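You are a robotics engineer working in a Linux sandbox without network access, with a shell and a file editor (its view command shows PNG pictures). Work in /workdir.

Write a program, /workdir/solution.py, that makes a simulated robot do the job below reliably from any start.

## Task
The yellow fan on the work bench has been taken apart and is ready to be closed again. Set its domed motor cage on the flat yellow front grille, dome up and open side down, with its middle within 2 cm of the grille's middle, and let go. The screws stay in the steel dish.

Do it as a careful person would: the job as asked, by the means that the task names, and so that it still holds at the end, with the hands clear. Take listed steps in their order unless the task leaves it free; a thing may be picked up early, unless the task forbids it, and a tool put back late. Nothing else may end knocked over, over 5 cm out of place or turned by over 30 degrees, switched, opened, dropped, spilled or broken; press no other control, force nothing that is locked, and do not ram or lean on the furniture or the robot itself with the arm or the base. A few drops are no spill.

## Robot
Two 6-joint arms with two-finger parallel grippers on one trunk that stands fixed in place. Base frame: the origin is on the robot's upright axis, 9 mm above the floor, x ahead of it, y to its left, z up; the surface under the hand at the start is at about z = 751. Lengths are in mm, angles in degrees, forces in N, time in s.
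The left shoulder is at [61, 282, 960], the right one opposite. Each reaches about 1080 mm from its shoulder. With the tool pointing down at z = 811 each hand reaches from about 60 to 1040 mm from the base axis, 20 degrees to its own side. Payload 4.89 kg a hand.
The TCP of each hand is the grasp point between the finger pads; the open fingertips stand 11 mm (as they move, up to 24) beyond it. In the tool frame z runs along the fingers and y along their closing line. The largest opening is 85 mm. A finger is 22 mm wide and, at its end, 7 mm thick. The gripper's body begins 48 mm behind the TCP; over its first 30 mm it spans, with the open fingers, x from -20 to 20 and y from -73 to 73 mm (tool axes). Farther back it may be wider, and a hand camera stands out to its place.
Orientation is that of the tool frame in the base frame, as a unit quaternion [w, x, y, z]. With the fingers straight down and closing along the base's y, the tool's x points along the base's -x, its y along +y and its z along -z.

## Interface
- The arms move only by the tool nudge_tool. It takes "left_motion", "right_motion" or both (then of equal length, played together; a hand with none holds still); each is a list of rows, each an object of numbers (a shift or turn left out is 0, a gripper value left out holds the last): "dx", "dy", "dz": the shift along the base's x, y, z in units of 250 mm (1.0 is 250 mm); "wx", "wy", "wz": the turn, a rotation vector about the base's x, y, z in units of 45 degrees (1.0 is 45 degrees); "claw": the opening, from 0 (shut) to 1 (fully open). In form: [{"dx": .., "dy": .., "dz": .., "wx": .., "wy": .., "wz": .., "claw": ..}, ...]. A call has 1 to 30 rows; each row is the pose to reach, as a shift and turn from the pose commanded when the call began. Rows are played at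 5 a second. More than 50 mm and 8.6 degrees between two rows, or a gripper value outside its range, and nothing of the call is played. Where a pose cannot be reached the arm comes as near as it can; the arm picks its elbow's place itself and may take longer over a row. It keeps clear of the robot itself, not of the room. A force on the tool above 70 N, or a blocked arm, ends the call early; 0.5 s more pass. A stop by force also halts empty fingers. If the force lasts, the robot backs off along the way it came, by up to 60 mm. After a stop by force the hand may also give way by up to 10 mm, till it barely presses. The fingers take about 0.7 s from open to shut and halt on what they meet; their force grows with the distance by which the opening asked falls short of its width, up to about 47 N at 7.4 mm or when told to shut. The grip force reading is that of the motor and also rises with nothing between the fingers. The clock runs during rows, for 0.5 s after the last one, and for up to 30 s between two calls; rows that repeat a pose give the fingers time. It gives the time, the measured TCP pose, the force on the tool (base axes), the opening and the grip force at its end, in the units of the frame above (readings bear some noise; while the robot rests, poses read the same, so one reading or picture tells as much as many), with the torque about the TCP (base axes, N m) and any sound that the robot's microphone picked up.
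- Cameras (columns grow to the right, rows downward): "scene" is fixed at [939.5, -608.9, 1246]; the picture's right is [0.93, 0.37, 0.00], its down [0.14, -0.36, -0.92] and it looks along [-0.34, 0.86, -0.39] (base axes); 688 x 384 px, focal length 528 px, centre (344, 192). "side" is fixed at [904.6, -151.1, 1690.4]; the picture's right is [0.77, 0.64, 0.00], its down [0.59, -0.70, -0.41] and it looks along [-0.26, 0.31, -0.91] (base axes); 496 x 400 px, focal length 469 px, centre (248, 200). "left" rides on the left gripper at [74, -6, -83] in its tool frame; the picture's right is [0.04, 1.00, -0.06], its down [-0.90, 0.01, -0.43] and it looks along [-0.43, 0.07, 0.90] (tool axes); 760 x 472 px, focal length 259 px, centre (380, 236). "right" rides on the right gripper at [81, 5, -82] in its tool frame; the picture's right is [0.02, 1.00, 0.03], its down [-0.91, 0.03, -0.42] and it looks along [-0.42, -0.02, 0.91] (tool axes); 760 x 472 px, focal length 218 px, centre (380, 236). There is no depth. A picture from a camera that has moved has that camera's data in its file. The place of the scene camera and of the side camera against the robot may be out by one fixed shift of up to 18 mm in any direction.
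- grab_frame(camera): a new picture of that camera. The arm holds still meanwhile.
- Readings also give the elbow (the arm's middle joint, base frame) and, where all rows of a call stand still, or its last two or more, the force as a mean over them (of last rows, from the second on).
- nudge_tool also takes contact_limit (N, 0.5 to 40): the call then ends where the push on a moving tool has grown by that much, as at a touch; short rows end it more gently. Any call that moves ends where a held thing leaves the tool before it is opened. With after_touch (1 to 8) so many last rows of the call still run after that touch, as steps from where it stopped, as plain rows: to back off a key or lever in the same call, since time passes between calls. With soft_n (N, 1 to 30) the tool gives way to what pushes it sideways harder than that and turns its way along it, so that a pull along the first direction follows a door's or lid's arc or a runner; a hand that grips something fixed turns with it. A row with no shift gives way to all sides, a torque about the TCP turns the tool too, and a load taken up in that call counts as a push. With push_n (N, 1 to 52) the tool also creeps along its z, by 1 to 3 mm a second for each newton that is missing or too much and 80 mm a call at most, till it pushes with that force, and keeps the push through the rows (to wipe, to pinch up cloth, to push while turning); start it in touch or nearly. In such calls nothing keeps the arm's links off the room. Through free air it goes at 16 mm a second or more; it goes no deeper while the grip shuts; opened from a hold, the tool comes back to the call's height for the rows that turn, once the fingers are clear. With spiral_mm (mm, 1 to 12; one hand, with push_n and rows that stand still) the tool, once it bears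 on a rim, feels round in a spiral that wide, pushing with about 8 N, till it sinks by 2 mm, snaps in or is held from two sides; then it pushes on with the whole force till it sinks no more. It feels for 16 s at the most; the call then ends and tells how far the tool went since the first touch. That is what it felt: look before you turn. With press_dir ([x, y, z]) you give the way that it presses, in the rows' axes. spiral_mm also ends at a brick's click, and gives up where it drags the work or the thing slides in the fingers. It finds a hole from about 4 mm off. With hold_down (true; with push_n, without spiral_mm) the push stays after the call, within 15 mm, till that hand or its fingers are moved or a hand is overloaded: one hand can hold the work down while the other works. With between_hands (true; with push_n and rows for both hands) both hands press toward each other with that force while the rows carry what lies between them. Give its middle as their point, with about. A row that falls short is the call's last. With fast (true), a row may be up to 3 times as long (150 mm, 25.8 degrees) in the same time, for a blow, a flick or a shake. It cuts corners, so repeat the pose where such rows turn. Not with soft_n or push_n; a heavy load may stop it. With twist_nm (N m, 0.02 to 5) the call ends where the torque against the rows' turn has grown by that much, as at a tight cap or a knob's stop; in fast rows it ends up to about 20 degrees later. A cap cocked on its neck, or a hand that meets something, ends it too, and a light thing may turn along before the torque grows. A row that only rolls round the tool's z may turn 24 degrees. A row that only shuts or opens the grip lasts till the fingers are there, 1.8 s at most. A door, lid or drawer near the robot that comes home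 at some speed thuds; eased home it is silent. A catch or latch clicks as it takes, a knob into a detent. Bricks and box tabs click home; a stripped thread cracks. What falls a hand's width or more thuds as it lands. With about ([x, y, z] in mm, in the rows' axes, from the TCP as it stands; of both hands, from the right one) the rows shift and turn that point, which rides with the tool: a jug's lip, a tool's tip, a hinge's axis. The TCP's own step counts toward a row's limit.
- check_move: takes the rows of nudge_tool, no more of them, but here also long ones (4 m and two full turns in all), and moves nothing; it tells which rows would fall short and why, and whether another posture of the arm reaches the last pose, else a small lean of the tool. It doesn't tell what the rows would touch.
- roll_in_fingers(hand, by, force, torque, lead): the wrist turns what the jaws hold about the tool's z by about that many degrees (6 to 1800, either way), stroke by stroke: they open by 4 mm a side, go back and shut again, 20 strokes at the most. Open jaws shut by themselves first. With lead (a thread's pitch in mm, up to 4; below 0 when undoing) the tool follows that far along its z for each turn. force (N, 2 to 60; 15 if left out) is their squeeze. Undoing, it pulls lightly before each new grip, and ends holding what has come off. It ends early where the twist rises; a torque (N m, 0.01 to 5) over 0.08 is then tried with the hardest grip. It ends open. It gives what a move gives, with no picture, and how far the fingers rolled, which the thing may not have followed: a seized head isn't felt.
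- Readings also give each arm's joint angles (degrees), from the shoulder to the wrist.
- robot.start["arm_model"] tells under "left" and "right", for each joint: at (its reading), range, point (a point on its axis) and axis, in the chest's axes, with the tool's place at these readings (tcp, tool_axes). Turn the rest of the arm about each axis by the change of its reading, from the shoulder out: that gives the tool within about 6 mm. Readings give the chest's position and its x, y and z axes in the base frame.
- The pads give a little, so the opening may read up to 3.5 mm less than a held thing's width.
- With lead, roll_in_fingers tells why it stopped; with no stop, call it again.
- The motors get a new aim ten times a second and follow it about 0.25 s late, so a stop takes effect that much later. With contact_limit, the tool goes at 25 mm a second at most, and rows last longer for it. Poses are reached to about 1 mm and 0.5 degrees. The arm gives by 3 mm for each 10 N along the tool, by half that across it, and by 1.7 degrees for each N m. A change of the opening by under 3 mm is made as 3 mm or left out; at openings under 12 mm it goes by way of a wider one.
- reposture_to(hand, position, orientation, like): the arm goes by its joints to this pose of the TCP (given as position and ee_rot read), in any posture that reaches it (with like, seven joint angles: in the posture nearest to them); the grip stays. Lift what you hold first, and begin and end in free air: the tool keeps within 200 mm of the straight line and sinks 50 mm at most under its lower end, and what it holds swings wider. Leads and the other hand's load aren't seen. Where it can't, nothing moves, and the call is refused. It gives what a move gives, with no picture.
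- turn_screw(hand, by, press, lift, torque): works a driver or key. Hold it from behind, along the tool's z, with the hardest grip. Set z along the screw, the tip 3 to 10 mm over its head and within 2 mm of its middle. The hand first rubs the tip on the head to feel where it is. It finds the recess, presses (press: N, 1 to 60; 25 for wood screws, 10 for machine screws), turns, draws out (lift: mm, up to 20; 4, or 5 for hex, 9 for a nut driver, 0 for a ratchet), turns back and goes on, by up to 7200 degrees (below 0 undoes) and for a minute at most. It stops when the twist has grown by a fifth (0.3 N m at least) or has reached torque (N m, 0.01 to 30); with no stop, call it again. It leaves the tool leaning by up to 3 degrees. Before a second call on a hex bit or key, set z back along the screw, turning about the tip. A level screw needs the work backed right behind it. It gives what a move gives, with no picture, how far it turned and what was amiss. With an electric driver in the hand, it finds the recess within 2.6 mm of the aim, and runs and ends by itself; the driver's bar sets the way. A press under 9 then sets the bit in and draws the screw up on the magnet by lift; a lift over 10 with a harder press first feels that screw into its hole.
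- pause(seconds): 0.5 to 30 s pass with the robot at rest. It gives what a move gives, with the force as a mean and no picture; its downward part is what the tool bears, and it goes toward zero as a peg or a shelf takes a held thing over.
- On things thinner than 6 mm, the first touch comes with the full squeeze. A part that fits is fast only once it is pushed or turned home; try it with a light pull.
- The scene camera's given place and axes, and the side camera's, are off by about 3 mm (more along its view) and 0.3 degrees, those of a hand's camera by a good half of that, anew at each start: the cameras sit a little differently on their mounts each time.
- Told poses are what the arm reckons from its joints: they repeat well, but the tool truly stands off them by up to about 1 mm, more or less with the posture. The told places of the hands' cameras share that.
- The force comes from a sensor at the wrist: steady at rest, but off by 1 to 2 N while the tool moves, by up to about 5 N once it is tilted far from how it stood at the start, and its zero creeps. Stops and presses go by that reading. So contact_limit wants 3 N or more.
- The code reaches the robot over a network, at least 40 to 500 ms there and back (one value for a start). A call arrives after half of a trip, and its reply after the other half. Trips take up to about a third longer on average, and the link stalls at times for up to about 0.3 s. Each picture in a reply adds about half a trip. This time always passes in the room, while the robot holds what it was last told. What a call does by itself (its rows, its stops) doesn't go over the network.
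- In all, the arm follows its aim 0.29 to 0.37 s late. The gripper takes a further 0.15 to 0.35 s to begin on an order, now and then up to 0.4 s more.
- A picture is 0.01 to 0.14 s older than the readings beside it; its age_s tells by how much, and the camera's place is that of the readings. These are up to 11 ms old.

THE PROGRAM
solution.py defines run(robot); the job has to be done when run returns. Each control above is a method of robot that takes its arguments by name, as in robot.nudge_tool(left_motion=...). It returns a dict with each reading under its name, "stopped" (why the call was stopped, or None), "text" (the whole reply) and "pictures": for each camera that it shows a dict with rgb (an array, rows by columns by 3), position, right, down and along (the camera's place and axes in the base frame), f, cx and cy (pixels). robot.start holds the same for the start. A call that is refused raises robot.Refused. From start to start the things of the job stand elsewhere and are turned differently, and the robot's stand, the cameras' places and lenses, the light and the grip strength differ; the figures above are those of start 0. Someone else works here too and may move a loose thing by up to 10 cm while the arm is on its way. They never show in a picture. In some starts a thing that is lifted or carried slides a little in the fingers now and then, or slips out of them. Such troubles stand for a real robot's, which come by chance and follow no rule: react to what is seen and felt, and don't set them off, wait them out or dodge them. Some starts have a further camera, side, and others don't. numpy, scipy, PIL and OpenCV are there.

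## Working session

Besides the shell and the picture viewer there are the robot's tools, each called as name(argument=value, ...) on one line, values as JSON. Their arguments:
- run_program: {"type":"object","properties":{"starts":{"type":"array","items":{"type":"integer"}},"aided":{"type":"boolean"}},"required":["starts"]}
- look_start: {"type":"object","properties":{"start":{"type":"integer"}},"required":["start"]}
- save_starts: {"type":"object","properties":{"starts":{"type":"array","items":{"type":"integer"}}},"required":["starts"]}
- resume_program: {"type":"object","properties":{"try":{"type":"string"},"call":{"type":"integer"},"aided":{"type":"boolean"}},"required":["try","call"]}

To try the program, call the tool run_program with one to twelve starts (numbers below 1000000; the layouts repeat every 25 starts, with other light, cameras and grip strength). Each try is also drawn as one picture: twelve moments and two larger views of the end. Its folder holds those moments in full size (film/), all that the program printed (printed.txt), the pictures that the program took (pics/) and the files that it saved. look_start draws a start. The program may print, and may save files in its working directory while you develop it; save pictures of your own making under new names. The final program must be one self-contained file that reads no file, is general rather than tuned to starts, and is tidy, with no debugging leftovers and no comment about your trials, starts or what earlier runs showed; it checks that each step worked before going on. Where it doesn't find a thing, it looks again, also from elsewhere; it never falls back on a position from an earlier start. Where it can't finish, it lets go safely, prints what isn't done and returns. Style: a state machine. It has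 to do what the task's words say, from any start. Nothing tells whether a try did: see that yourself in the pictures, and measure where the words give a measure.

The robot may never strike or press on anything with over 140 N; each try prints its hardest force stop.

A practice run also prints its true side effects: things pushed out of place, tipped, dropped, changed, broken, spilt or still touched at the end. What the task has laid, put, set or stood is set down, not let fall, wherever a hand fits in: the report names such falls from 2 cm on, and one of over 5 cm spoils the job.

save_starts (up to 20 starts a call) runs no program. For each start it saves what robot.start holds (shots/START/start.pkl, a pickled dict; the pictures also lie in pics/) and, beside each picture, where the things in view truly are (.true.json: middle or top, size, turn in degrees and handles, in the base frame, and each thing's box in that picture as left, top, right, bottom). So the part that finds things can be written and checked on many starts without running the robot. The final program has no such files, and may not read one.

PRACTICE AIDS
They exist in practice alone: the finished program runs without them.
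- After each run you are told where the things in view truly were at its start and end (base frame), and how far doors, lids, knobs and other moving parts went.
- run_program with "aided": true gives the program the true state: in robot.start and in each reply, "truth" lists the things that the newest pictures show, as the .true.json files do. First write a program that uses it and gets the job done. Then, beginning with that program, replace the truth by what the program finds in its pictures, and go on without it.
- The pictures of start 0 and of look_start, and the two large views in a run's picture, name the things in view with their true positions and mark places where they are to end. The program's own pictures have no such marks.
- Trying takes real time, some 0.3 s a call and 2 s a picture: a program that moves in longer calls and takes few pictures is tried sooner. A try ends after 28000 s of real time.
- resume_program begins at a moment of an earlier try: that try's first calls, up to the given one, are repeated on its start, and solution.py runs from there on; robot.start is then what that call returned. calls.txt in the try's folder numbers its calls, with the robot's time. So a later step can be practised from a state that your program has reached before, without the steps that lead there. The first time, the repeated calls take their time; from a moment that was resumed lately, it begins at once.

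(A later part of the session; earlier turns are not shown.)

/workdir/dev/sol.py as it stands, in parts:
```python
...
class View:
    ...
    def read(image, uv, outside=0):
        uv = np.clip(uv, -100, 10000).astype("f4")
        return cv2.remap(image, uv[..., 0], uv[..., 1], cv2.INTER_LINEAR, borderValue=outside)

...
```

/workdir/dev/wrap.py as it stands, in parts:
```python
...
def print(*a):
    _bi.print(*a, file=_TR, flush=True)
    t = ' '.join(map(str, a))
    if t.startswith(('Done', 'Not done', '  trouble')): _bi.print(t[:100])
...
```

```bash
cd /workdir && sed -n 760,1120p dev/sol.py; cat dev/wrap.py; cat dev/summ.py
```

```text
    def run(self):
        state = self.survey
        while state is not None:
            name = state.__name__
            self.visits[name] += 1
            print("state:", name)
            if self.visits[name] > self.MAX_VISITS.get(name, 99):
                state = self.give_up
                continue
            try:
                state = state()
            except self.body.robot.Refused as refusal:
                self.report(f"a call was refused ({refusal})")
                state = None if name == "give_up" else self.give_up

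    # Helpers

    def report(self, trouble):
        self.trouble = trouble
        print("  trouble:", trouble)

    def look(self, pictures=None):
        """Update the parts' poses from new pictures; gives the names of those that were seen."""
        self.views = self.body.views(pictures)
        self.estimate = self.eyes.locate(self.views, self.poses, self.bench_z)
        self.poses.update(self.estimate.poses)
        if "grille" in self.estimate.poses:
            self.bench_z = self.poses["grille"][2, 3]
        return set(self.estimate.poses)

    def look_at_load(self):
        """Look, and take from that how the cage now sits in the fingers."""
        self.poses["cage"] = self.held_cage()
        seen = self.look()
        if "cage" in seen and self.holds_plate():
            self.grip = np.linalg.inv(self.poses["cage"]) @ self.body.tool(self.plan.hand)
        return seen

    def held_cage(self):
        return self.body.tool(self.plan.hand) @ np.linalg.inv(self.grip)

    def holds_plate(self):
        return self.grip is not None and PLATE_WIDTHS[0] <= self.body.opening(self.plan.hand) < 14

    def safe_height(self):
        """Lowest TCP height at which a hand may pass over the cage."""
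        return (self.poses["cage"][2, 3] if "cage" in self.poses else self.bench_z) + 205

    def watch(self, hand, name):
        middle = apply(self.poses[name], [45, 0, 90] if name == "cage" else [0, 0, 40])
        return self.body.watch(hand, middle, self.safe_height())

    def cage_watcher(self):
        """The hand that is at the cage already, or else the one whose arm is better placed for it."""
        cage, grille = self.poses["cage"], self.poses["grille"]
        if self.plan and level_distance(self.body.tool(self.plan.hand), cage) < 220:
            return self.plan.hand
        bases = {hand: frame(position=arm.base) for hand, arm in self.body.arms.items()}
        return min(HANDS, key=lambda hand: level_distance(bases[hand], cage)
                   + level_distance(bases[other_hand(hand)], grille) / 2)

    def is_seated(self):
        """Whether the cage, as it was seen last, stands level and centred on the grille."""
        cage, grille = self.poses["cage"], self.poses["grille"]
        rim, middle = apply(cage, [[0, 0, 12], CAGE_MIDDLE]) - grille[:3, 3]
        off_axis, off_middle, height = np.hypot(*rim[:2]), np.hypot(*middle[:2]), rim[2] - 12 - SEAT_Z
        print(f"  the middles are {off_middle:.1f} mm apart, the axes {off_axis:.1f} mm; the cage is "
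              f"{height:+.1f} mm over its seat and tilted by {tilt_of(cage):.1f} degrees")
        return off_middle < 16.5 and off_axis < 8 and -12 < height < 6 and tilt_of(cage) < 7

    def goal(self):
        """The planned goal, following the grille if that is where it is."""
        if not self.plan.on_grille:
            return self.plan.goal
        grille = self.poses["grille"]
        skew = wrap(4 * (yaw_of(grille) - yaw_of(self.plan.goal))) / 4
        return upright(grille[:3, 3] + [0, 0, SEAT_Z], yaw_of(self.plan.goal) + skew * (abs(skew) < 4))

    def aloft(self, cage):
        """The cage level and at the height at which it is carried there."""
        height = np.interp(level_distance(cage, self.poses["grille"]), [165, 215], [CROSS_Z, CARRY_Z])
        return upright([*cage[:2, 3], self.bench_z + height], yaw_of(cage))

    def reaches(self, goal):
        """Whether the hand, gripping as it does now, can set the cage down there and back off."""
        cage = self.held_cage()
        path = [self.aloft(blend(cage, goal, t)) @ self.grip for t in np.linspace(0, 1, 6)]
        return self.body.arms[self.plan.hand].slack(path + [backed(goal @ self.grip, BACK_OFF)]) >= 1

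    def head_for_bench(self, reason):
        """Change the plan: stand the cage beside the grille, to take it anew."""
        self.report(reason)
        cage, grille = self.held_cage(), self.poses["grille"]
        goal = beside(grille, cage, level_distance(cage, grille), yaw_of(cage))
        if level_distance(cage, grille) < 60:
            goal = beside(grille, self.body.tool(self.plan.hand), APART, yaw_of(cage))
        self.plan = self.plan._replace(goal=goal, on_grille=False)
        return self.carry

    def carry_along(self, cage_path):
        """Take the held cage along these poses; True if it came there, still held."""
        tools = [pose @ self.grip for pose in cage_path]
        self.body.make_room(self.plan.hand, tools)
        tool = self.body.tool(self.plan.hand)
        if not close_to(tool, tools[0], 8, 3):
            tools = line(tool, tools[0], 10, 3) + tools[1:]
        return self.body.follow(self.plan.hand, tools) and self.holds_plate()

    def carry_failed(self):
        if self.holds_plate():
            self.report("the arm could not carry the cage as planned")
            return self.put_down
        self.report("the cage left the fingers")
        cage = self.held_cage()
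        self.poses["cage"] = upright([*cage[:2, 3], self.bench_z], yaw_of(cage))
        return self.release

    def slides_off(self, start):
        """Back off from a pose at the plate; if a load comes along, go back there and say so."""
        hand = self.plan.hand
        self.body.move(hand, start, 8)
        unloaded = self.body.lift_force(hand)
        for distance, limit in ((BACK_OFF / 2, 2.4), (BACK_OFF, 3.2)):
            self.body.move(hand, backed(start, distance), 12)
            if unloaded - self.body.lift_force(hand) > limit:
                self.report("the cord hangs on the fingers")
                self.body.move(hand, start, 8)
                return False
        return True

    # States

    def survey(self):
        """Find both parts in the pictures of the start."""
        seen = self.look(self.body.robot.start["pictures"])
        return self.inspect if seen == set(PARTS) else self.search

    def search(self):
        """Look over the bench from other places."""
        self.report("the cage or the grille is not to be seen")
        spots = ((780, 120), (650, 380), (900, 0), (650, -120))
        x, y = spots[(self.visits["search"] - 1) % len(spots)]
        for hand, sideways in zip(HANDS, (120, -220)):
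            self.body.watch(hand, np.array([x, y + sideways, self.bench_z]), self.bench_z + 340)
        return self.inspect if self.look() == set(PARTS) else self.search

    def inspect(self):
        """See both parts from close by, and decide whether anything is left to do."""
        cage, hand = self.poses["cage"], self.cage_watcher()
        self.body.make_room(hand, [frame(DOWN, cage[:3, 3] + [60, 0, 250])])
        self.watch(hand, "cage")
        self.watch(other_hand(hand), "grille")
        if self.look() != set(PARTS):
            return self.search
        if not close_to(cage, self.poses["cage"], 40, 30):
            return self.inspect
        self.eyes.calibrate(self.estimate)
        if self.is_seated():
            return self.finish
        self.trouble = "the cage is not seated on the grille"
        return self.choose

    def choose(self):
        """Pick the hand, a pinch clear of the cord and the heading that the cage is to end with."""
        cage, grille = self.poses["cage"], self.poses["grille"]
        if tilt_of(cage) > 35:
            self.report("the cage has fallen over")
            return self.give_up
        if self.trail is None:
            self.trail = heading((cage - grille)[:3, 3])
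        view = min((view for view in self.views if view.camera in HANDS),
                   key=lambda view: level_distance(frame(position=view.eye), cage))
        every = list(pinches(cord_span(view, cage, self.estimate.shifts[view.camera])))
        clear = [hold for hold in every if hold.cord_clearance >= 2]
        for holds in ([hold for hold in clear if hold.side != self.bad_side], clear, every):
            self.plan = plan_move(self.body.arms, cage, grille, holds, self.trail)
            if self.plan:
                return self.approach
        self.report("no hand reaches both the cage's plate and the grille")
        return self.give_up

    def approach(self):
        """Bring the fingers over the plate, and see that the parts are still where they were."""
        hand, cage, grille = self.plan.hand, self.poses["cage"], self.poses["grille"]
        path = self.body.arms[hand].route(self.body.tool(hand), hover(cage, self.plan.grip))
        self.body.make_room(hand, path)
        if not self.body.follow(hand, path, ENTRY_OPENING):
            self.report("the hand did not get over the plate")
            return self.inspect
        if ("cage" not in self.look() or not close_to(cage, self.poses["cage"], 12, 8)
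                or level_distance(grille, self.poses["grille"]) > 15):
            self.report("a part is no longer where it was")
            return self.inspect
        return self.pinch

    def pinch(self):
        """Slide the fingers down either side of the plate and shut them."""
        hand, cage = self.plan.hand, self.poses["cage"]
        self.grip, self.bad_side = self.plan.grip, self.plan.side
        self.body.move(hand, hover(cage, self.grip), 10)
        self.empty_force = self.body.lift_force(hand)
        if not self.body.feel(hand, cage @ self.grip, 4, 6):
            self.report("the fingers met something on their way to the plate")
            return self.withdraw
        self.body.set_jaws(hand, 0)
        if not PLATE_WIDTHS[0] <= self.body.opening(hand) <= PLATE_WIDTHS[1]:
            self.report(f"the jaws stand at {self.body.opening(hand)} mm, which is not the plate")
            return self.release
        self.bad_side = None
        return self.lift

    def lift(self):
        """Raise the cage, and check that it came along."""
        cage = self.held_cage()
        if not self.carry_along(line(cage, lifted(cage, self.bench_z), 10, 2.5)):
            return self.carry_failed()
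        weight = self.empty_force - self.body.lift_force(self.plan.hand)
        seen = self.look_at_load()
        if not self.holds_plate():
            return self.carry_failed()
        if "cage" not in seen and weight < 2:
            self.report("the cage is not hanging in the fingers")
            return self.put_down
        return self.turn

    def turn(self):
        """Turn the cage on the spot until the cord will trail behind it."""
        start = self.aloft(self.held_cage())
        turn = self.plan.turn + wrap(yaw_of(self.goal()) - yaw_of(start) - self.plan.turn)
        if not self.carry_along([start @ upright((0, 0, 0), turn * t) for t in eased(abs(turn) / 7)]):
            return self.carry_failed()
        return self.carry

    def carry(self):
        """See how the cage hangs and where the grille is, then go a stretch toward the goal."""
        self.look_at_load()
        if not self.holds_plate():
            return self.carry_failed()
        cage, grille = self.held_cage(), self.poses["grille"]
        if self.plan.on_grille:
            if self.grip[2, 3] > PINCH_Z + 14 and level_distance(cage, grille) > 200 and self.regrips < 2:
                self.regrips += 1
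                return self.head_for_bench("the cage has slid far down in the fingers")
            if not self.reaches(self.goal()):
                goals = [seat for seat in seats(grille, self.trail) if self.reaches(seat[1])]
                if not goals:
                    return self.head_for_bench("the grille is out of reach with this grip")
                self.plan = self.plan._replace(goal=min(goals, key=lambda seat: seat[0])[1])
        distance = level_distance(cage, self.goal())
        stretch = np.clip(distance - 215, 115, 170)
        end = self.goal() if distance <= stretch else blend(cage, self.goal(), stretch / distance)
        if not self.carry_along([self.aloft(pose) for pose in [cage, *line(cage, end, 22)]]):
            return self.carry_failed()
        if distance > stretch:
            return self.carry
        return self.align if self.plan.on_grille else self.put_down

    def align(self):
        """Bring the cage level and centred just over the grille as both are seen now."""
        self.watch(other_hand(self.plan.hand), "grille")
        seen = self.look_at_load()
        if not self.holds_plate():
            return self.carry_failed()
        if seen != set(PARTS):
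            return self.head_for_bench("the cage and the grille are not both to be seen")
        cage, over = self.held_cage(), raised(self.goal(), CARRY_Z - SEAT_Z)
        if level_distance(cage, over) > 25:
            return self.carry
        leeway = 1 + self.visits["align"] / 6
        if level_distance(cage, over) < 1.5 * leeway and close_to(cage, over, 8, 1.2 * leeway):
            return self.lower
        if not self.carry_along(line(cage, over, 10, 2.5)):
            return self.carry_failed()
        return self.align

    def lower(self):
        """Lower the cage until it meets the grille, and see that it has gone into its seat."""
        touched = not self.body.feel(self.plan.hand, raised(self.goal(), -10) @ self.grip, 1.6, 5)
        self.look_at_load()
        if not self.holds_plate() or touched and (self.is_seated() or self.visits["lower"] % 3 == 0):
            return self.release
        self.report("the cage did not come to rest in its seat")
        cage = self.held_cage()
        if not self.carry_along(line(cage, raised(cage, self.bench_z + CARRY_Z - cage[2, 3]), 8)):
            return self.carry_failed()
        return self.align

    def put_down(self):
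        """Lower the cage where it is until something bears it."""
        cage = self.held_cage()
        below = upright([*cage[:2, 3], self.bench_z - 10], yaw_of(cage))
        self.body.feel(self.plan.hand, below @ self.grip, 2.5, 5)
        self.poses["cage"] = self.held_cage()
        return self.release

    def release(self):
        """Open the fingers a little, mostly away from the dome."""
        hand = self.plan.hand
        loose = frame(position=2.5 * self.held_cage()[:3, 0]) @ self.body.tool(hand)
        self.body.follow(hand, [self.body.tool(hand), loose], max(self.body.opening(hand) + 7, 15))
        return self.withdraw

    def withdraw(self):
        """Draw the fingers off the plate; if the cord hangs on them, slip out from under it."""
        tool = self.body.tool(self.plan.hand)
        lean = self.plan.side * (180 - tilt_of(self.grip) - FLAT_LEAN)
        flat = frame(rot(lean * self.held_cage()[:3, 0]) @ tool[:3, :3], backed(tool, 12)[:3, 3])
        self.grip = None
        return self.inspect if self.slides_off(tool) or self.slides_off(flat) else self.give_up

    def finish(self):
        print("Done: the motor cage is seated on the grille and the hands are clear.")

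    def give_up(self):
        """Set down whatever is held, take the hand away and say what is left."""
        print("Not done: the motor cage is not known to be seated on the grille;", self.trouble)
        if self.holds_plate():
            self.put_down()
        if self.grip is not None:
            self.release()
            self.withdraw()


def run(robot):
    Job(robot).run()


# ---- dev logging ----
import pickle as _pk, time as _tm
_LOG = []
_TR = open('trace.txt', 'w')
import builtins as _bi
def print(*a):
    _bi.print(*a, file=_TR, flush=True)
    t = ' '.join(map(str, a))
    if t.startswith(('Done', 'Not done', '  trouble')): _bi.print(t[:100])
def _true(T):
    C = G = None
    if 'desk fan' in T: G = upright(np.array(T['desk fan']['centre']) - [0, 0, 16], T['desk fan']['yaw'])
    if 'desk fan impeller' in T and 'desk fan motor cage' in T:
        a = np.array(T['desk fan impeller']['axis'], float); a /= np.linalg.norm(a)
        v = np.cross([0, 0, 1], a); s = np.linalg.norm(v)
        tilt = rot(v / s * np.degrees(np.arctan2(s, a[2]))) if s > 1e-6 else np.eye(3)
        C = frame(tilt @ rot([0, 0, T['desk fan motor cage']['yaw'] - 90]), np.array(T['desk fan impeller']['pivot']) - 19 * a)
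    return dict(cage=C, grille=G)
def _p(P): return f'({P[0,3]:.1f} {P[1,3]:.1f} {P[2,3]:.1f} yaw {yaw_of(P):.1f} tilt {tilt_of(P):.1f})'
class _Spy:
    def __init__(s, r): s.r = r; s.start = r.start; s.Refused = r.Refused; s.T = {}; s.pics = {}; s.n = 0; s.note(r.start)
    def note(s, x):
        for t in x.get('truth') or []: s.T[t['name']] = t
        s.pics.update(x.get('pictures') or {})
    def __getattr__(s, k):
        def f(**kw):
            x = getattr(s.r, k)(**kw); s.note(x); s.n += 1
            if k in ('nudge_tool', 'pause'):
                hs = [h for h in HANDS if h + '_motion' in kw] or ([_J[0].plan.hand] if _J[0].plan else [])
                for h in hs:
                    print(f"      #{s.n} {k[:5]} t={x['clock']} {h} n={len(kw.get(h+'_motion',[]))} p={x[h+'_position']} F={x[h+'_wrist_force']} T={x[h+'_torque']} w={x[h+'_grip_width']} roll={x[h+'_joint angles'][6]}", x['stopped'] or '', x.get('sound') or '')
            return x
        return f
_J = []
_look = Job.look
def _look2(self, pictures=None):
    r = self.body.robot; exp = dict(self.poses); t = _tm.process_time(); r.T = r.T if pictures else {}
    seen = _look(self, pictures); T = _true(r.T)
    for n in PARTS:
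        P = self.estimate.poses.get(n)
        print(f'      see {n}', _p(P) if P is not None else None, round(float(self.estimate.support.get(n, 0)), 2),
              '' if T[n] is None or P is None else f'err {np.round((P - T[n])[:3, 3], 1)} {wrap(4*(yaw_of(P) - yaw_of(T[n])))/4:.1f} true tilt {tilt_of(T[n]):.1f}', f'cpu {_tm.process_time()-t:.1f}')
    if 'desk fan plug' in r.T: print('      plug', r.T['desk fan plug']['centre'])
    pics = {c: {**p, 'rgb': cv2.imencode('.jpg', np.asarray(p['rgb'])[..., ::-1], [1, 97, 7, 0x111111])[1]} for c, p in r.pics.items()}
    _LOG.append(dict(n=r.n, pics=pics, read={k: v for k, v in self.body.reading.items() if k not in ('pictures', 'truth', 'text')}, expected=exp, est=dict(self.estimate._asdict()), truth=dict(r.T), bench=self.bench_z, fixed=dict(self.eyes.fixed_shifts)))
    return seen
Job.look = _look2
_pm = plan_move
def plan_move(arms, cage, grille, sides, *a):
    p = _pm(arms, cage, grille, sides, *a)
    print('      plan', sorted({h.side for h in sides}), round(min([h.cord_clearance for h in sides if p and h.grip is p.grip] or [99]), 1), p and f'{p.hand} side {p.side} lean {np.degrees(np.arccos(-p.grip[2,2])):.0f} flip {int(np.sign(p.grip[1,0]*p.side))} turn {p.turn:.0f} goalyaw {wrap(yaw_of(p.goal)):.0f} cost {p.cost:.1f} on_grille {p.on_grille}')
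    return p
def run(robot):
    j = Job(_Spy(robot)); _J[:] = [j]
    try: j.run()
    finally: _pk.dump(dict(start={k: v for k, v in robot.start.items() if k not in ('pictures', 'truth')}, log=_LOG), open('log.pkl', 'wb'))
import sys,glob,re
for d in sorted(glob.glob('runs/*'))[-int(sys.argv[1]):]:
    L=open(d+'/trace.txt').read().split('\n')
    print('==',d,' '.join(l[7:] for l in L if l.startswith('state:')))
    for l in L:
        if re.search(r'trouble|plan |stopped [+-]|Done|Not done|Error|Traceback',l) or ('middles' in l): print('    ',l.strip()[:200])
    pl=[l.strip() for l in L if 'plug [' in l]
    if pl: print('    ',pl[0],'->',pl[-1])
```

```bash
cd /workdir && (python -m pyflakes dev/sol.py 2>&1 | head); python - <<'E'
import ast,re
src=open('dev/sol.py').read()
t=ast.parse(src)
names=[n.name for n in ast.walk(t) if isinstance(n,(ast.FunctionDef,ast.ClassDef))]+[x.id for n in t.body if isinstance(n,ast.Assign) for x in n.targets if isinstance(x,ast.Name)]
print([n for n in names if len(re.findall(r'\b'+n+r'\b',src))<2])
print(max(len(l) for l in src.split('\n')))
E
cat dev/sol.py dev/wrap.py > solution.py
```

```text
python3.13: No module named pyflakes
[]
106
```

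run_program(starts=[3000,3001,3002,3003,3004,3005,3006,3007,3008,3009,3010,3011])

```text
start 3000: the program ran to its end; ended at 71 s after 68 calls; force stops 0; side effects: none; picture: runs/015_start3000/film.png
truly, at the start (base frame, mm): desk fan motor cage middle [672.0, -36.0, 821.0], turned -31.0 degrees; desk fan middle [947.0, 219.0, 767.0], turned -128.0 degrees; desk fan switch middle [679.0, -13.0, 884.0], slid to 0.0 (shut 0.0, open 12.0); desk fan cord middle [734.0, -148.0, 772.0]; sponge middle [566.0, -301.0, 767.0]; desk fan impeller middle [677.0, -28.0, 775.0], turned to -0.0 degrees (shut 0.0, open 360.0); desk fan plug middle [859.0, -63.0, 758.0], turned 32.0 degrees; torch middle [782.0, -405.0, 773.0], turned -76.0 degrees
truly, at the end (base frame, mm): desk fan motor cage middle [940.0, 211.0, 837.0], turned -38.0 degrees; desk fan middle [947.0, 219.0, 767.0], turned -129.0 degrees; desk fan switch middle [948.0, 231.0, 901.0], slid to 0.0 (shut 0.0, open 12.0); desk fan impeller middle [947.0, 219.0, 792.0], turned to -5.8 degrees (shut 0.0, open 360.0); desk fan cord middle [805.0, -66.0, 782.0]; tester screwdriver middle [1108.0, 312.0, 759.0], turned -49.0 degrees; desk fan plug middle [859.0, -63.0, 758.0], turned 32.0 degrees; paint brush middle [1133.0, 377.0, 760.0], turned -50.0 degrees; screw dish middle [1249.0, 197.0, 763.0], turned -128.0 degrees
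truly, parts that move: desk fan switch slides from 0 (shut) to 12 (open) mm: 0 at the start, 0 to 0 on the way, 0 at the end; desk fan impeller turns from 0 (shut) to 360 (open) degrees: -0 at the start, -6.7 to -0 on the way, -5.8 at the end
Done: the motor cage is seated on the grille and the hands are clear.

start 3001: the program ran to its end; ended at 87 s after 68 calls; force stops 0; side effects: none; picture: runs/015_start3001/film.png
truly, at the start (base frame, mm): desk fan motor cage middle [757.0, 3.0, 838.0], turned 46.0 degrees; desk fan middle [939.0, 169.0, 784.0], turned -129.0 degrees; desk fan switch middle [736.0, 14.0, 901.0], slid to 0.0 (shut 0.0, open 12.0); sponge middle [632.0, -315.0, 785.0]; desk fan cord middle [798.0, -149.0, 790.0]; desk fan impeller middle [750.0, 9.0, 792.0], turned to 10.0 degrees (shut 0.0, open 360.0); torch middle [705.0, -399.0, 790.0], turned -114.0 degrees; desk fan plug middle [860.0, -186.0, 775.0], turned 51.0 degrees
truly, at the end (base frame, mm): desk fan motor cage middle [932.0, 160.0, 855.0], turned -39.0 degrees; desk fan middle [938.0, 169.0, 784.0], turned -130.0 degrees; desk fan switch middle [942.0, 180.0, 919.0], slid to 0.0 (shut 0.0, open 12.0); desk fan impeller middle [937.0, 170.0, 810.0], turned to 15.3 degrees (shut 0.0, open 360.0); desk fan cord middle [811.0, -103.0, 794.0]; tester screwdriver middle [1091.0, 259.0, 776.0], turned -34.0 degrees; desk fan plug middle [860.0, -186.0, 775.0], turned 51.0 degrees; paint brush middle [1111.0, 343.0, 777.0], turned -45.0 degrees; screw dish middle [1240.0, 142.0, 780.0], turned -129.0 degrees
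truly, parts that move: desk fan switch slides from 0 (shut) to 12 (open) mm: 0 at the start, 0 to 0 on the way, 0 at the end; desk fan impeller turns from 0 (shut) to 360 (open) degrees: 10 at the start, 9.9 to 15.3 on the way, 15.3 at the end; spares drawer slides from 0 (shut) to 320 (open) mm: 0 at the start, 0 to 0 on the way, 0 at the end; tool drawer slides from 0 (shut) to 320 (open) mm: 0 at the start, 0 to 0 on the way, 0 at the end
Done: the motor cage is seated on the grille and the hands are clear.

start 3002: the program ran to its end; ended at 72 s after 67 calls; force stops 0; side effects: none; picture: runs/015_start3002/film.png
truly, at the start (base frame, mm): desk fan motor cage middle [660.0, -132.0, 824.0], turned -124.0 degrees; desk fan middle [908.0, 86.0, 770.0], turned -135.0 degrees; desk fan switch middle [682.0, -140.0, 886.0], slid to 0.0 (shut 0.0, open 12.0); desk fan cord middle [626.0, -243.0, 776.0]; desk fan impeller middle [668.0, -137.0, 778.0], turned to -12.8 degrees (shut 0.0, open 360.0); sponge middle [470.0, -351.0, 770.0]; desk fan plug middle [810.0, -277.0, 761.0], turned 82.0 degrees
truly, at the end (base frame, mm): desk fan motor cage middle [901.0, 78.0, 841.0], turned -44.0 degrees; desk fan middle [908.0, 86.0, 770.0], turned -135.0 degrees; desk fan switch middle [913.0, 97.0, 904.0], slid to 0.0 (shut 0.0, open 12.0); desk fan impeller middle [908.0, 87.0, 795.0], turned to -17.2 degrees (shut 0.0, open 360.0); desk fan cord middle [765.0, -168.0, 782.0]; tester screwdriver middle [1066.0, 158.0, 762.0], turned -53.0 degrees; desk fan plug middle [810.0, -277.0, 761.0], turned 82.0 degrees; paint brush middle [1131.0, 202.0, 762.0], turned -46.0 degrees; screw dish middle [1205.0, 30.0, 766.0], turned -135.0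 degrees
truly, parts that move: desk fan switch slides from 0 (shut) to 12 (open) mm: 0 at the start, 0 to 0 on the way, 0 at the end; desk fan impeller turns from 0 (shut) to 360 (open) degrees: -12.8 at the start, -17.2 to -11.9 on the way, -17.2 at the end; spares drawer slides from 0 (shut) to 320 (open) mm: 0 at the start, 0 to 0 on the way, 0 at the end; tool drawer slides from 0 (shut) to 320 (open) mm: 0 at the start, 0 to 0 on the way, 0 at the end
Done: the motor cage is seated on the grille and the hands are clear.

start 3003: the program ran to its end; ended at 83 s after 69 calls; force stops 0; side effects: none; picture: runs/015_start3003/film.png
truly, at the start (base frame, mm): desk fan motor cage middle [720.0, -96.0, 828.0], turned 75.0 degrees; desk fan middle [923.0, 62.0, 774.0], turned -133.0 degrees; desk fan switch middle [696.0, -95.0, 891.0], slid to 0.0 (shut 0.0, open 12.0); desk fan cord middle [745.0, -224.0, 780.0]; desk fan plug middle [791.0, -302.0, 765.0], turned 19.0 degrees; sponge middle [589.0, -439.0, 775.0]; desk fan impeller middle [711.0, -93.0, 782.0], turned to 0.0 degrees (shut 0.0, open 360.0); torch middle [710.0, -556.0, 781.0], turned -87.0 degrees; spares drawer middle [620.0, -114.0, 642.0], slid to 0.0 (shut 0.0, open 320.0)
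truly, at the end (base frame, mm): desk fan motor cage middle [917.0, 56.0, 845.0], turned -43.0 degrees; desk fan middle [924.0, 64.0, 774.0], turned -133.0 degrees; desk fan switch middle [927.0, 75.0, 908.0], slid to 0.0 (shut 0.0, open 12.0); desk fan impeller middle [924.0, 64.0, 799.0], turned to 5.8 degrees (shut 0.0, open 360.0); tester screwdriver middle [1093.0, 117.0, 766.0], turned -69.0 degrees; paint brush middle [1185.0, 179.0, 767.0], turned -37.0 degrees; desk fan cord middle [746.0, -192.0, 784.0]; screw dish middle [1221.0, 15.0, 770.0], turned -133.0 degrees; spray bottle trigger middle [1356.0, 205.0, 984.0], turned to -0.0 degrees (shut 0.0, open 20.0); desk fan plug middle [791.0, -302.0, 765.0], turned 19.0 degrees; dust cloth middle [1268.0, 338.0, 759.0], its own corners [[1253.0, 482.0, 759.0], [1128.0, 331.0, 760.0], [1280.0, 204.0, 759.0], [1404.0, 355.0, 759.0]], 100% lying open
truly, parts that move: desk fan switch slides from 0 (shut) to 12 (open) mm: 0 at the start, 0 to 0 on the way, 0 at the end; desk fan impeller turns from 0 (shut) to 360 (open) degrees: 0 at the start, -3.6 to 5.8 on the way, 5.8 at the end; spares drawer slides from 0 (shut) to 320 (open) mm: 0 at the start, 0 to 0 on the way, 0 at the end; tool drawer slides from 0 (shut) to 320 (open) mm: 0 at the start, 0 to 0 on the way, 0 at the end; spray bottle trigger turns from 0 (shut) to 20 (open) degrees: -0 at the start, -0 to -0 on the way, -0 at the end
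Done: the motor cage is seated on the grille and the hands are clear.

start 3004: the program ran to its end; ended at 92 s after 69 calls; force stops 0; side effects: none; picture: runs/015_start3004/film.png
truly, at the start (base frame, mm): desk fan motor cage middle [687.0, 14.0, 823.0], turned 7.0 degrees; desk fan middle [913.0, 191.0, 769.0], turned -129.0 degrees; desk fan switch middle [678.0, 37.0, 886.0], slid to 0.0 (shut 0.0, open 12.0); desk fan cord middle [763.0, -130.0, 781.0]; sponge middle [572.0, -341.0, 770.0]; desk fan plug middle [815.0, -183.0, 760.0], turned 135.0 degrees; desk fan impeller middle [686.0, 24.0, 777.0], turned to -7.7 degrees (shut 0.0, open 360.0); torch middle [743.0, -450.0, 776.0], turned -109.0 degrees; spares drawer middle [625.0, -7.0, 637.0], slid to 0.0 (shut 0.0, open 320.0)
truly, at the end (base frame, mm): desk fan motor cage middle [906.0, 183.0, 840.0], turned -39.0 degrees; desk fan middle [914.0, 191.0, 769.0], turned -129.0 degrees; desk fan switch middle [915.0, 203.0, 903.0], slid to 0.0 (shut 0.0, open 12.0); desk fan impeller middle [913.0, 192.0, 794.0], turned to -18.4 degrees (shut 0.0, open 360.0); desk fan cord middle [848.0, -55.0, 783.0]; tester screwdriver middle [1034.0, 295.0, 761.0], turned -40.0 degrees; paint brush middle [1101.0, 324.0, 762.0], turned -48.0 degrees; screw dish middle [1215.0, 168.0, 765.0], turned -129.0 degrees; desk fan plug middle [814.0, -182.0, 760.0], turned 131.0 degrees
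truly, parts that move: desk fan switch slides from 0 (shut) to 12 (open) mm: 0 at the start, 0 to 0 on the way, 0 at the end; desk fan impeller turns from 0 (shut) to 360 (open) degrees: -7.7 at the start, -20.6 to -7.7 on the way, -18.4 at the end; spares drawer slides from 0 (shut) to 320 (open) mm: 0 at the start, 0 to 0 on the way, 0 at the end
Done: the motor cage is seated on the grille and the hands are clear.

start 3005: the program ran to its end; ended at 100 s after 68 calls; force stops 0; side effects: none; picture: runs/015_start3005/film.png
truly, at the start (base frame, mm): desk fan motor cage middle [757.0, -17.0, 826.0], turned 32.0 degrees; desk fan middle [976.0, 136.0, 772.0], turned -133.0 degrees; sponge middle [566.0, -269.0, 773.0]; desk fan switch middle [739.0, 0.0, 889.0], slid to 0.0 (shut 0.0, open 12.0); desk fan cord middle [792.0, -176.0, 780.0]; torch middle [732.0, -445.0, 778.0], turned -29.0 degrees; desk fan impeller middle [752.0, -9.0, 780.0], turned to -11.6 degrees (shut 0.0, open 360.0); desk fan plug middle [878.0, -229.0, 763.0], turned 2.0 degrees; spares drawer middle [674.0, -40.0, 640.0], slid to 0.0 (shut 0.0, open 320.0)
truly, at the end (base frame, mm): desk fan motor cage middle [969.0, 128.0, 842.0], turned -43.0 degrees; desk fan middle [977.0, 136.0, 772.0], turned -133.0 degrees; desk fan switch middle [979.0, 148.0, 906.0], slid to 0.0 (shut 0.0, open 12.0); desk fan impeller middle [976.0, 136.0, 797.0], turned to -13.3 degrees (shut 0.0, open 360.0); desk fan cord middle [809.0, -128.0, 781.0]; desk fan plug middle [878.0, -229.0, 763.0], turned 3.0 degrees; tester screwdriver middle [1173.0, 158.0, 764.0], turned -82.0 degrees
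truly, parts that move: desk fan switch slides from 0 (shut) to 12 (open) mm: 0 at the start, 0 to 0 on the way, 0 at the end; desk fan impeller turns from 0 (shut) to 360 (open) degrees: -11.6 at the start, -18.1 to -11.6 on the way, -13.3 at the end; spares drawer slides from 0 (shut) to 320 (open) mm: 0 at the start, 0 to 0 on the way, 0 at the end; tool drawer slides from 0 (shut) to 320 (open) mm: 0 at the start, 0 to 0 on the way, 0 at the end
Done: the motor cage is seated on the grille and the hands are clear.

start 3006: the program ran to its end; ended at 74 s after 67 calls; force stops 0; side effects: none; picture: runs/015_start3006/film.png
truly, at the start (base frame, mm): desk fan motor cage middle [664.0, -97.0, 826.0], turned 146.0 degrees; desk fan middle [942.0, 68.0, 772.0], turned -139.0 degrees; desk fan switch middle [656.0, -119.0, 888.0], slid to 0.0 (shut 0.0, open 12.0); sponge middle [492.0, -297.0, 772.0]; torch middle [660.0, -466.0, 778.0], turned -27.0 degrees; desk fan plug middle [732.0, -272.0, 763.0], turned 51.0 degrees; desk fan cord middle [734.0, -206.0, 778.0]; desk fan impeller middle [659.0, -104.0, 780.0], turned to 3.3 degrees (shut 0.0, open 360.0)
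truly, at the end (base frame, mm): desk fan motor cage middle [932.0, 67.0, 846.0], turned -89.0 degrees; desk fan middle [942.0, 68.0, 772.0], turned -139.0 degrees; desk fan switch middle [956.0, 73.0, 908.0], slid to 0.0 (shut 0.0, open 12.0); desk fan impeller middle [942.0, 67.0, 800.0], turned to 5.6 degrees (shut 0.0, open 360.0); desk fan cord middle [758.0, -93.0, 784.0]; tester screwdriver middle [1111.0, 94.0, 764.0], turned -77.0 degrees; paint brush middle [1144.0, 238.0, 764.0], turned -69.0 degrees; desk fan plug middle [732.0, -272.0, 763.0], turned 51.0 degrees; screw dish middle [1235.0, -8.0, 768.0], turned -139.0 degrees
truly, parts that move: desk fan switch slides from 0 (shut) to 12 (open) mm: 0 at the start, 0 to 0 on the way, 0 at the end; desk fan impeller turns from 0 (shut) to 360 (open) degrees: 3.3 at the start, 3.3 to 14.3 on the way, 5.6 at the end; spares drawer slides from 0 (shut) to 320 (open) mm: 0 at the start, 0 to 0 on the way, 0 at the end
Done: the motor cage is seated on the grille and the hands are clear.

start 3007: the program ran to its end; ended at 284 s after 192 calls; force stops 0; side effects: none; picture: runs/015_start3007/film.png
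truly, at the start (base frame, mm): desk fan motor cage middle [576.0, -168.0, 823.0], turned 122.0 degrees; desk fan middle [943.0, 56.0, 769.0], turned -141.0 degrees; desk fan switch middle [559.0, -185.0, 885.0], slid to 0.0 (shut 0.0, open 12.0); sponge middle [445.0, -345.0, 769.0]; desk fan impeller middle [568.0, -173.0, 777.0], turned to 0.3 degrees (shut 0.0, open 360.0); desk fan cord middle [687.0, -235.0, 774.0]; torch middle [620.0, -472.0, 775.0], turned -20.0 degrees
truly, at the end (base frame, mm): desk fan motor cage middle [576.0, -168.0, 823.0], turned 122.0 degrees; desk fan middle [943.0, 56.0, 769.0], turned -141.0 degrees; desk fan switch middle [559.0, -185.0, 885.0], slid to 0.0 (shut 0.0, open 12.0); desk fan cord middle [687.0, -235.0, 774.0]; desk fan impeller middle [568.0, -173.0, 777.0], turned to 0.3 degrees (shut 0.0, open 360.0); desk fan plug middle [781.0, -206.0, 760.0], turned -5.0 degrees; tester screwdriver middle [1117.0, 109.0, 761.0], turned -40.0 degrees; sponge middle [445.0, -345.0, 769.0]; torch middle [620.0, -472.0, 775.0], turned -20.0 degrees; paint brush middle [1167.0, 185.0, 761.0], turned -50.0 degrees; screw dish middle [1233.0, -30.0, 765.0], turned -141.0 degrees; spray bottle trigger middle [1336.0, 102.0, 978.0], turned to -0.0 degrees (shut 0.0, open 20.0)
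truly, parts that move: desk fan switch slides from 0 (shut) to 12 (open) mm: 0 at the start, 0 to 0 on the way, 0 at the end; desk fan impeller turns from 0 (shut) to 360 (open) degrees: 0.3 at the start, 0.3 to 0.3 on the way, 0.3 at the end; spray bottle trigger turns from 0 (shut) to 20 (open) degrees: -0 at the start, -0 to -0 on the way, -0 at the end
  trouble: a part is no longer where it was
  trouble: a part is no longer where it was
  trouble: a part is no longer where it was
  trouble: a part is no longer where it was
  trouble: a part is no longer where it was
  trouble: a part is no longer where it was
  trouble: a part is no longer where it was
  trouble: a part is no longer where it was
  trouble: a part is no longer where it was
  trouble: a part is no longer where it was
  trouble: a part is no longer where it was
  trouble: a part is no longer where it was
  trouble: a part is no longer where it was
  trouble: a part is no longer where it was
  trouble: a part is no longer where it was
  trouble: a part is no longer where it was
Not done: the motor cage is not known to be seated on the grille; a part is no longer where it was

start 3008: the program ran to its end; ended at 86 s after 69 calls; force stops 0; side effects: none; picture: runs/015_start3008/film.png
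truly, at the start (base frame, mm): desk fan motor cage middle [713.0, -6.0, 831.0], turned -135.0 degrees; desk fan middle [913.0, 193.0, 778.0], turned -130.0 degrees; desk fan switch middle [734.0, -18.0, 894.0], slid to 0.0 (shut 0.0, open 12.0); sponge middle [614.0, -292.0, 778.0]; desk fan cord middle [648.0, -111.0, 783.0]; desk fan impeller middle [720.0, -12.0, 786.0], turned to -6.8 degrees (shut 0.0, open 360.0)
truly, at the end (base frame, mm): desk fan motor cage middle [907.0, 185.0, 848.0], turned -39.0 degrees; desk fan middle [913.0, 194.0, 778.0], turned -130.0 degrees; desk fan switch middle [915.0, 205.0, 911.0], slid to 0.0 (shut 0.0, open 12.0); desk fan impeller middle [914.0, 194.0, 802.0], turned to -12.7 degrees (shut 0.0, open 360.0); desk fan cord middle [769.0, -54.0, 787.0]; tester screwdriver middle [1088.0, 283.0, 770.0], turned -25.0 degrees; desk fan plug middle [820.0, -167.0, 769.0], turned 46.0 degrees; paint brush middle [1138.0, 325.0, 770.0], turned -22.0 degrees; screw dish middle [1214.0, 164.0, 773.0], turned -130.0 degrees
truly, parts that move: desk fan switch slides from 0 (shut) to 12 (open) mm: 0 at the start, 0 to 0 on the way, 0 at the end; desk fan impeller turns from 0 (shut) to 360 (open) degrees: -6.8 at the start, -12.8 to -6.5 on the way, -12.7 at the end
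Done: the motor cage is seated on the grille and the hands are clear.

start 3009: the program ran to its end; ended at 81 s after 69 calls; force stops 0; side effects: none; picture: runs/015_start3009/film.png
truly, at the start (base frame, mm): desk fan motor cage middle [648.0, -123.0, 833.0], turned 80.0 degrees; desk fan middle [937.0, 110.0, 779.0], turned -131.0 degrees; desk fan switch middle [624.0, -125.0, 895.0], slid to 0.0 (shut 0.0, open 12.0); desk fan impeller middle [638.0, -121.0, 787.0], turned to -17.9 degrees (shut 0.0, open 360.0); sponge middle [527.0, -304.0, 779.0]; desk fan cord middle [750.0, -176.0, 787.0]; desk fan plug middle [767.0, -224.0, 770.0], turned 131.0 degrees
truly, at the end (base frame, mm): desk fan motor cage middle [931.0, 102.0, 849.0], turned -41.0 degrees; desk fan middle [938.0, 110.0, 779.0], turned -131.0 degrees; desk fan switch middle [940.0, 122.0, 913.0], slid to 0.0 (shut 0.0, open 12.0); desk fan impeller middle [938.0, 110.0, 804.0], turned to -24.1 degrees (shut 0.0, open 360.0); tester screwdriver middle [1119.0, 168.0, 771.0], turned -69.0 degrees; paint brush middle [1179.0, 262.0, 771.0], turned -27.0 degrees; desk fan cord middle [788.0, -141.0, 788.0]; desk fan plug middle [767.0, -224.0, 770.0], turned 130.0 degrees; screw dish middle [1237.0, 73.0, 775.0], turned -131.0 degrees; dust cloth middle [1273.0, 396.0, 764.0], its own corners [[1253.0, 540.0, 764.0], [1133.0, 385.0, 764.0], [1289.0, 263.0, 764.0], [1409.0, 417.0, 764.0]], 100% lying open; spray bottle middle [1356.0, 176.0, 898.0], turned -152.0 degrees; spray bottle trigger middle [1388.0, 193.0, 988.0], turned to -0.0 degrees (shut 0.0, open 20.0)
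truly, parts that move: desk fan switch slides from 0 (shut) to 12 (open) mm: 0 at the start, 0 to 0 on the way, 0 at the end; desk fan impeller turns from 0 (shut) to 360 (open) degrees: -17.9 at the start, -31.1 to -17.9 on the way, -24.1 at the end; spares drawer slides from 0 (shut) to 320 (open) mm: 0 at the start, 0 to 0 on the way, 0 at the end; tool drawer slides from 0 (shut) to 320 (open) mm: 0 at the start, 0 to 0 on the way, 0 at the end; spray bottle trigger turns from 0 (shut) to 20 (open) degrees: -0 at the start, -0 to -0 on the way, -0 at the end
Done: the motor cage is seated on the grille and the hands are clear.

start 3010: the program ran to its end; ended at 88 s after 70 calls; force stops 0; side effects: none; picture: runs/015_start3010/film.png
truly, at the start (base frame, mm): desk fan motor cage middle [704.0, -103.0, 821.0], turned 62.0 degrees; desk fan middle [945.0, 65.0, 768.0], turned -140.0 degrees; desk fan switch middle [681.0, -98.0, 884.0], slid to 0.0 (shut 0.0, open 12.0); sponge middle [458.0, -345.0, 768.0]; desk fan impeller middle [696.0, -99.0, 775.0], turned to -8.6 degrees (shut 0.0, open 360.0); desk fan cord middle [759.0, -232.0, 773.0]; desk fan plug middle [768.0, -269.0, 759.0], turned 106.0 degrees
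truly, at the end (base frame, mm): desk fan motor cage middle [939.0, 60.0, 838.0], turned -50.0 degrees; desk fan middle [947.0, 67.0, 768.0], turned -140.0 degrees; desk fan switch middle [951.0, 78.0, 901.0], slid to 0.0 (shut 0.0, open 12.0); desk fan impeller middle [948.0, 67.0, 792.0], turned to -1.7 degrees (shut 0.0, open 360.0); tester screwdriver middle [1082.0, 157.0, 760.0], turned -68.0 degrees; paint brush middle [1158.0, 226.0, 760.0], turned -78.0 degrees; desk fan cord middle [776.0, -191.0, 778.0]; spray bottle middle [1325.0, 80.0, 886.0], turned -169.0 degrees; desk fan plug middle [768.0, -269.0, 759.0], turned 105.0 degrees; screw dish middle [1236.0, -15.0, 763.0], turned -140.0 degrees; dust cloth middle [1319.0, 300.0, 752.0], its own corners [[1320.0, 445.0, 752.0], [1179.0, 309.0, 753.0], [1315.0, 166.0, 752.0], [1456.0, 302.0, 752.0]], 100% lying open
truly, parts that move: desk fan switch slides from 0 (shut) to 12 (open) mm: 0 at the start, 0 to 0 on the way, 0 at the end; desk fan impeller turns from 0 (shut) to 360 (open) degrees: -8.6 at the start, -8.9 to -1.7 on the way, -1.7 at the end; spares drawer slides from 0 (shut) to 320 (open) mm: 0 at the start, 0 to 0 on the way, 0 at the end; tool drawer slides from 0 (shut) to 320 (open) mm: 0 at the start, 0 to 0 on the way, 0 at the end; spray bottle trigger turns from 0 (shut) to 20 (open) degrees: -0 at the start, -0 to -0 on the way, -0 at the end
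Done: the motor cage is seated on the grille and the hands are clear.

start 3011: the program ran to its end; ended at 86 s after 72 calls; force stops 0; side effects: none; picture: runs/015_start3011/film.png
truly, at the start (base frame, mm): desk fan motor cage middle [544.0, 406.0, 836.0], turned 103.0 degrees; desk fan middle [611.0, 639.0, 782.0], turned -94.0 degrees; desk fan switch middle [523.0, 395.0, 899.0], slid to 0.0 (shut 0.0, open 12.0); sponge middle [595.0, 98.0, 783.0]; desk fan impeller middle [535.0, 404.0, 790.0], turned to 0.6 degrees (shut 0.0, open 360.0); torch middle [815.0, 58.0, 788.0], turned 25.0 degrees; desk fan cord middle [658.0, 293.0, 787.0]; desk fan plug middle [669.0, 312.0, 773.0], turned 81.0 degrees
truly, at the end (base frame, mm): desk fan motor cage middle [609.0, 628.0, 856.0], turned -3.0 degrees; desk fan middle [611.0, 639.0, 782.0], turned -94.0 degrees; desk fan switch middle [605.0, 652.0, 918.0], slid to 0.0 (shut 0.0, open 12.0); desk fan impeller middle [610.0, 637.0, 810.0], turned to 8.5 degrees (shut 0.0, open 360.0); desk fan cord middle [649.0, 327.0, 794.0]; desk fan plug middle [669.0, 312.0, 773.0], turned 81.0 degrees; tester screwdriver middle [690.0, 805.0, 774.0], turned 11.0 degrees; screw dish middle [871.0, 793.0, 778.0], turned -94.0 degrees; sponge middle [595.0, 98.0, 783.0]; paint brush middle [714.0, 911.0, 775.0], turned -19.0 degrees
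truly, parts that move: desk fan switch slides from 0 (shut) to 12 (open) mm: 0 at the start, 0 to 0 on the way, 0 at the end; desk fan impeller turns from 0 (shut) to 360 (open) degrees: 0.6 at the start, -1.2 to 8.5 on the way, 8.5 at the end
Done: the motor cage is seated on the grille and the hands are clear.
```

```bash
cd /workdir && head -60 runs/015_start3007/trace.txt | cut -c1-220; ls runs/015_start3007 runs/015_start3007/pics | head -40; ls dev
```

```text
state: survey
      see cage (568.2 -173.7 755.2 yaw 31.6 tilt 0.3) 0.61  cpu 3.0
      see grille (939.3 56.0 758.0 yaw 39.5 tilt 0.0) 0.96  cpu 3.0
state: inspect
      #1 nudge t=5.5 right n=9 p=[647.7, -129.3, 1023.6] F=[-0.1, 0.0, 0.3] T=[0.0, -0.03, 0.01] w=85.1 roll=-11.9  
      #2 nudge t=8.6 left n=12 p=[898.4, 69.1, 972.1] F=[0.4, 0.3, 0.3] T=[-0.04, 0.05, -0.03] w=85.1 roll=-8.3  
      see cage (570.1 -172.6 751.5 yaw 31.7 tilt 0.2) 0.61  cpu 0.3
      see grille (943.1 56.6 753.0 yaw 39.4 tilt 0.0) 0.97  cpu 0.3
  the middles are 429.1 mm apart, the axes 437.9 mm; the cage is -21.5 mm over its seat and tilted by 0.2 degrees
state: choose
      plan [-1, 1] 10.1 right side -1 lean 30 flip 1 turn -172 goalyaw -141 cost 3.5 on_grille True
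state: approach
      #7 nudge t=14.9 right n=22 p=[686.0, -165.1, 936.1] F=[1.0, -0.2, -0.3] T=[0.04, 0.16, 0.05] w=20.5 roll=-119.2  
      #8 nudge t=16.2 right n=3 p=[687.4, -166.8, 932.2] F=[1.1, -0.3, -0.3] T=[0.07, 0.17, 0.06] w=20.5 roll=-123.9  
      see cage None 0.43  cpu 3.0
      see grille (942.7 57.8 752.1 yaw 39.3 tilt 0.1) 0.94  cpu 3.0
  trouble: a part is no longer where it was
state: inspect
      #13 nudge t=25.1 right n=22 p=[650.8, -129.7, 1016.7] F=[-0.1, -0.3, -0.1] T=[0.05, -0.01, -0.02] w=84.7 roll=-16.3  
      #14 nudge t=26.5 right n=3 p=[648.9, -128.2, 1020.2] F=[0.4, -0.2, -0.7] T=[0.03, 0.04, -0.01] w=84.7 roll=-12.0  
      see cage (570.0 -172.7 751.4 yaw 31.7 tilt 0.2) 0.61  cpu 0.2
      see grille (943.6 56.7 752.6 yaw 39.4 tilt 0.1) 0.98  cpu 0.2
  the middles are 429.7 mm apart, the axes 438.5 mm; the cage is -21.2 mm over its seat and tilted by 0.2 degrees
state: choose
      plan [-1, 1] 10.1 right side -1 lean 30 flip 1 turn -172 goalyaw -141 cost 3.5 on_grille True
state: approach
      #19 nudge t=32.8 right n=22 p=[687.5, -165.8, 933.8] F=[0.6, -0.4, 0.1] T=[0.06, 0.08, 0.03] w=20.9 roll=-121.8  
      #20 nudge t=33.9 right n=2 p=[687.8, -166.4, 931.5] F=[0.3, -0.5, -0.4] T=[0.09, 0.07, 0.0] w=20.9 roll=-123.8  
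      see cage None 0.47  cpu 2.8
      see grille (942.8 57.8 752.1 yaw 39.3 tilt 0.1) 0.93  cpu 2.8
  trouble: a part is no longer where it was
state: inspect
      #25 nudge t=42.6 right n=22 p=[651.6, -130.0, 1016.5] F=[0.4, -0.3, -0.8] T=[0.06, 0.03, 0.0] w=85.1 roll=-16.3  
      #26 nudge t=43.9 right n=3 p=[649.4, -128.3, 1020.2] F=[0.3, -0.4, -0.6] T=[0.05, 0.02, -0.01] w=85.1 roll=-12.0  
      see cage (570.2 -172.6 751.4 yaw 31.6 tilt 0.2) 0.63  cpu 0.3
      see grille (943.6 56.7 752.8 yaw 39.3 tilt 0.1) 0.98  cpu 0.3
  the middles are 429.3 mm apart, the axes 438.2 mm; the cage is -21.4 mm over its seat and tilted by 0.2 degrees
state: choose
      plan [-1, 1] 10.1 right side -1 lean 30 flip 1 turn -172 goalyaw -141 cost 3.5 on_grille True
state: approach
      #31 nudge t=50.2 right n=22 p=[686.2, -165.4, 935.6] F=[1.1, -0.3, 0.0] T=[0.06, 0.15, 0.06] w=21.1 roll=-119.1  
      #32 nudge t=51.5 right n=3 p=[688.1, -166.6, 931.1] F=[1.3, -0.5, -0.2] T=[0.1, 0.18, 0.06] w=21.1 roll=-123.5  
      see cage None 0.41  cpu 3.1
      see grille (942.7 57.7 752.2 yaw 39.2 tilt 0.2) 0.93  cpu 3.1
  trouble: a part is no longer where it was
state: inspect
      #37 nudge t=60.5 right n=22 p=[650.1, -129.2, 1018.4] F=[0.1, -0.5, -0.8] T=[0.07, 0.01, -0.02] w=85.1 roll=-14.3  
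      #38 nudge t=61.6 right n=2 p=[649.6, -128.5, 1020.0] F=[0.1, 0.0, -0.7] T=[0.01, -0.01, 0.0] w=85.1 roll=-12.4  
      see cage (570.2 -172.4 751.3 yaw 31.7 tilt 0.1) 0.64  cpu 0.3
      see grille (943.5 56.7 752.8 yaw 39.3 tilt 0.1) 0.98  cpu 0.3
  the middles are 429.2 mm apart, the axes 438.1 mm; the cage is -21.5 mm over its seat and tilted by 0.1 degrees
state: choose
      plan [-1, 1] 10.1 right side -1 lean 30 flip 1 turn -172 goalyaw -141 cost 3.5 on_grille True
state: approach
      #43 nudge t=68.0 right n=22 p=[686.9, -165.8, 934.1] F=[0.6, -0.1, -0.3] T=[0.01, 0.11, 0.04] w=20.9 roll=-121.8  
      #44 nudge t=69.1 right n=2 p=[687.6, -166.7, 931.7] F=[1.1, -0.2, -0.1] T=[0.04, 0.16, 0.07] w=20.9 roll=-124.0  
      see cage None 0.49  cpu 3.2
      see grille (942.9 57.9 751.9 yaw 39.3 tilt 0.2) 0.93  cpu 3.2
  trouble: a part is no longer where it was
state: inspect
runs/015_start3007:
calls.txt
film
film.png
log.pkl
pics
printed.txt
solution.py
trace.txt

runs/015_start3007/pics:
000_left.json
000_left.png
000_right.json
000_right.png
000_scene.json
000_scene.png
000_side.json
000_side.png
004_scene.json
004_scene.png
005_right.json
005_right.png
006_left.json
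006_left.png
007_side.json
007_side.png
011_scene.json
011_scene.png
012_right.json
012_right.png
013_left.json
013_left.png
014_side.json
014_side.png
018_scene.json
018_scene.png
019_right.json
019_right.png
020_left.json
a.png
b.png
base.py
c.png
crop.png
crop.py
data.py
exp_tail.py
logs.py
m_left.png
m_right.png
m_scene.png
m_side.png
mont.py
o1.txt
o2.txt
over.py
rect.py
shape.py
slip_tail.py
sol.py
sol_v1.py
summ.py
t_cord0.py
t_cord1.py
t_cord2.py
t_dbg.py
t_dbg2.py
t_log.py
t_plan.py
t_slide.py
t_start.py
vis0.py
wrap.py
```

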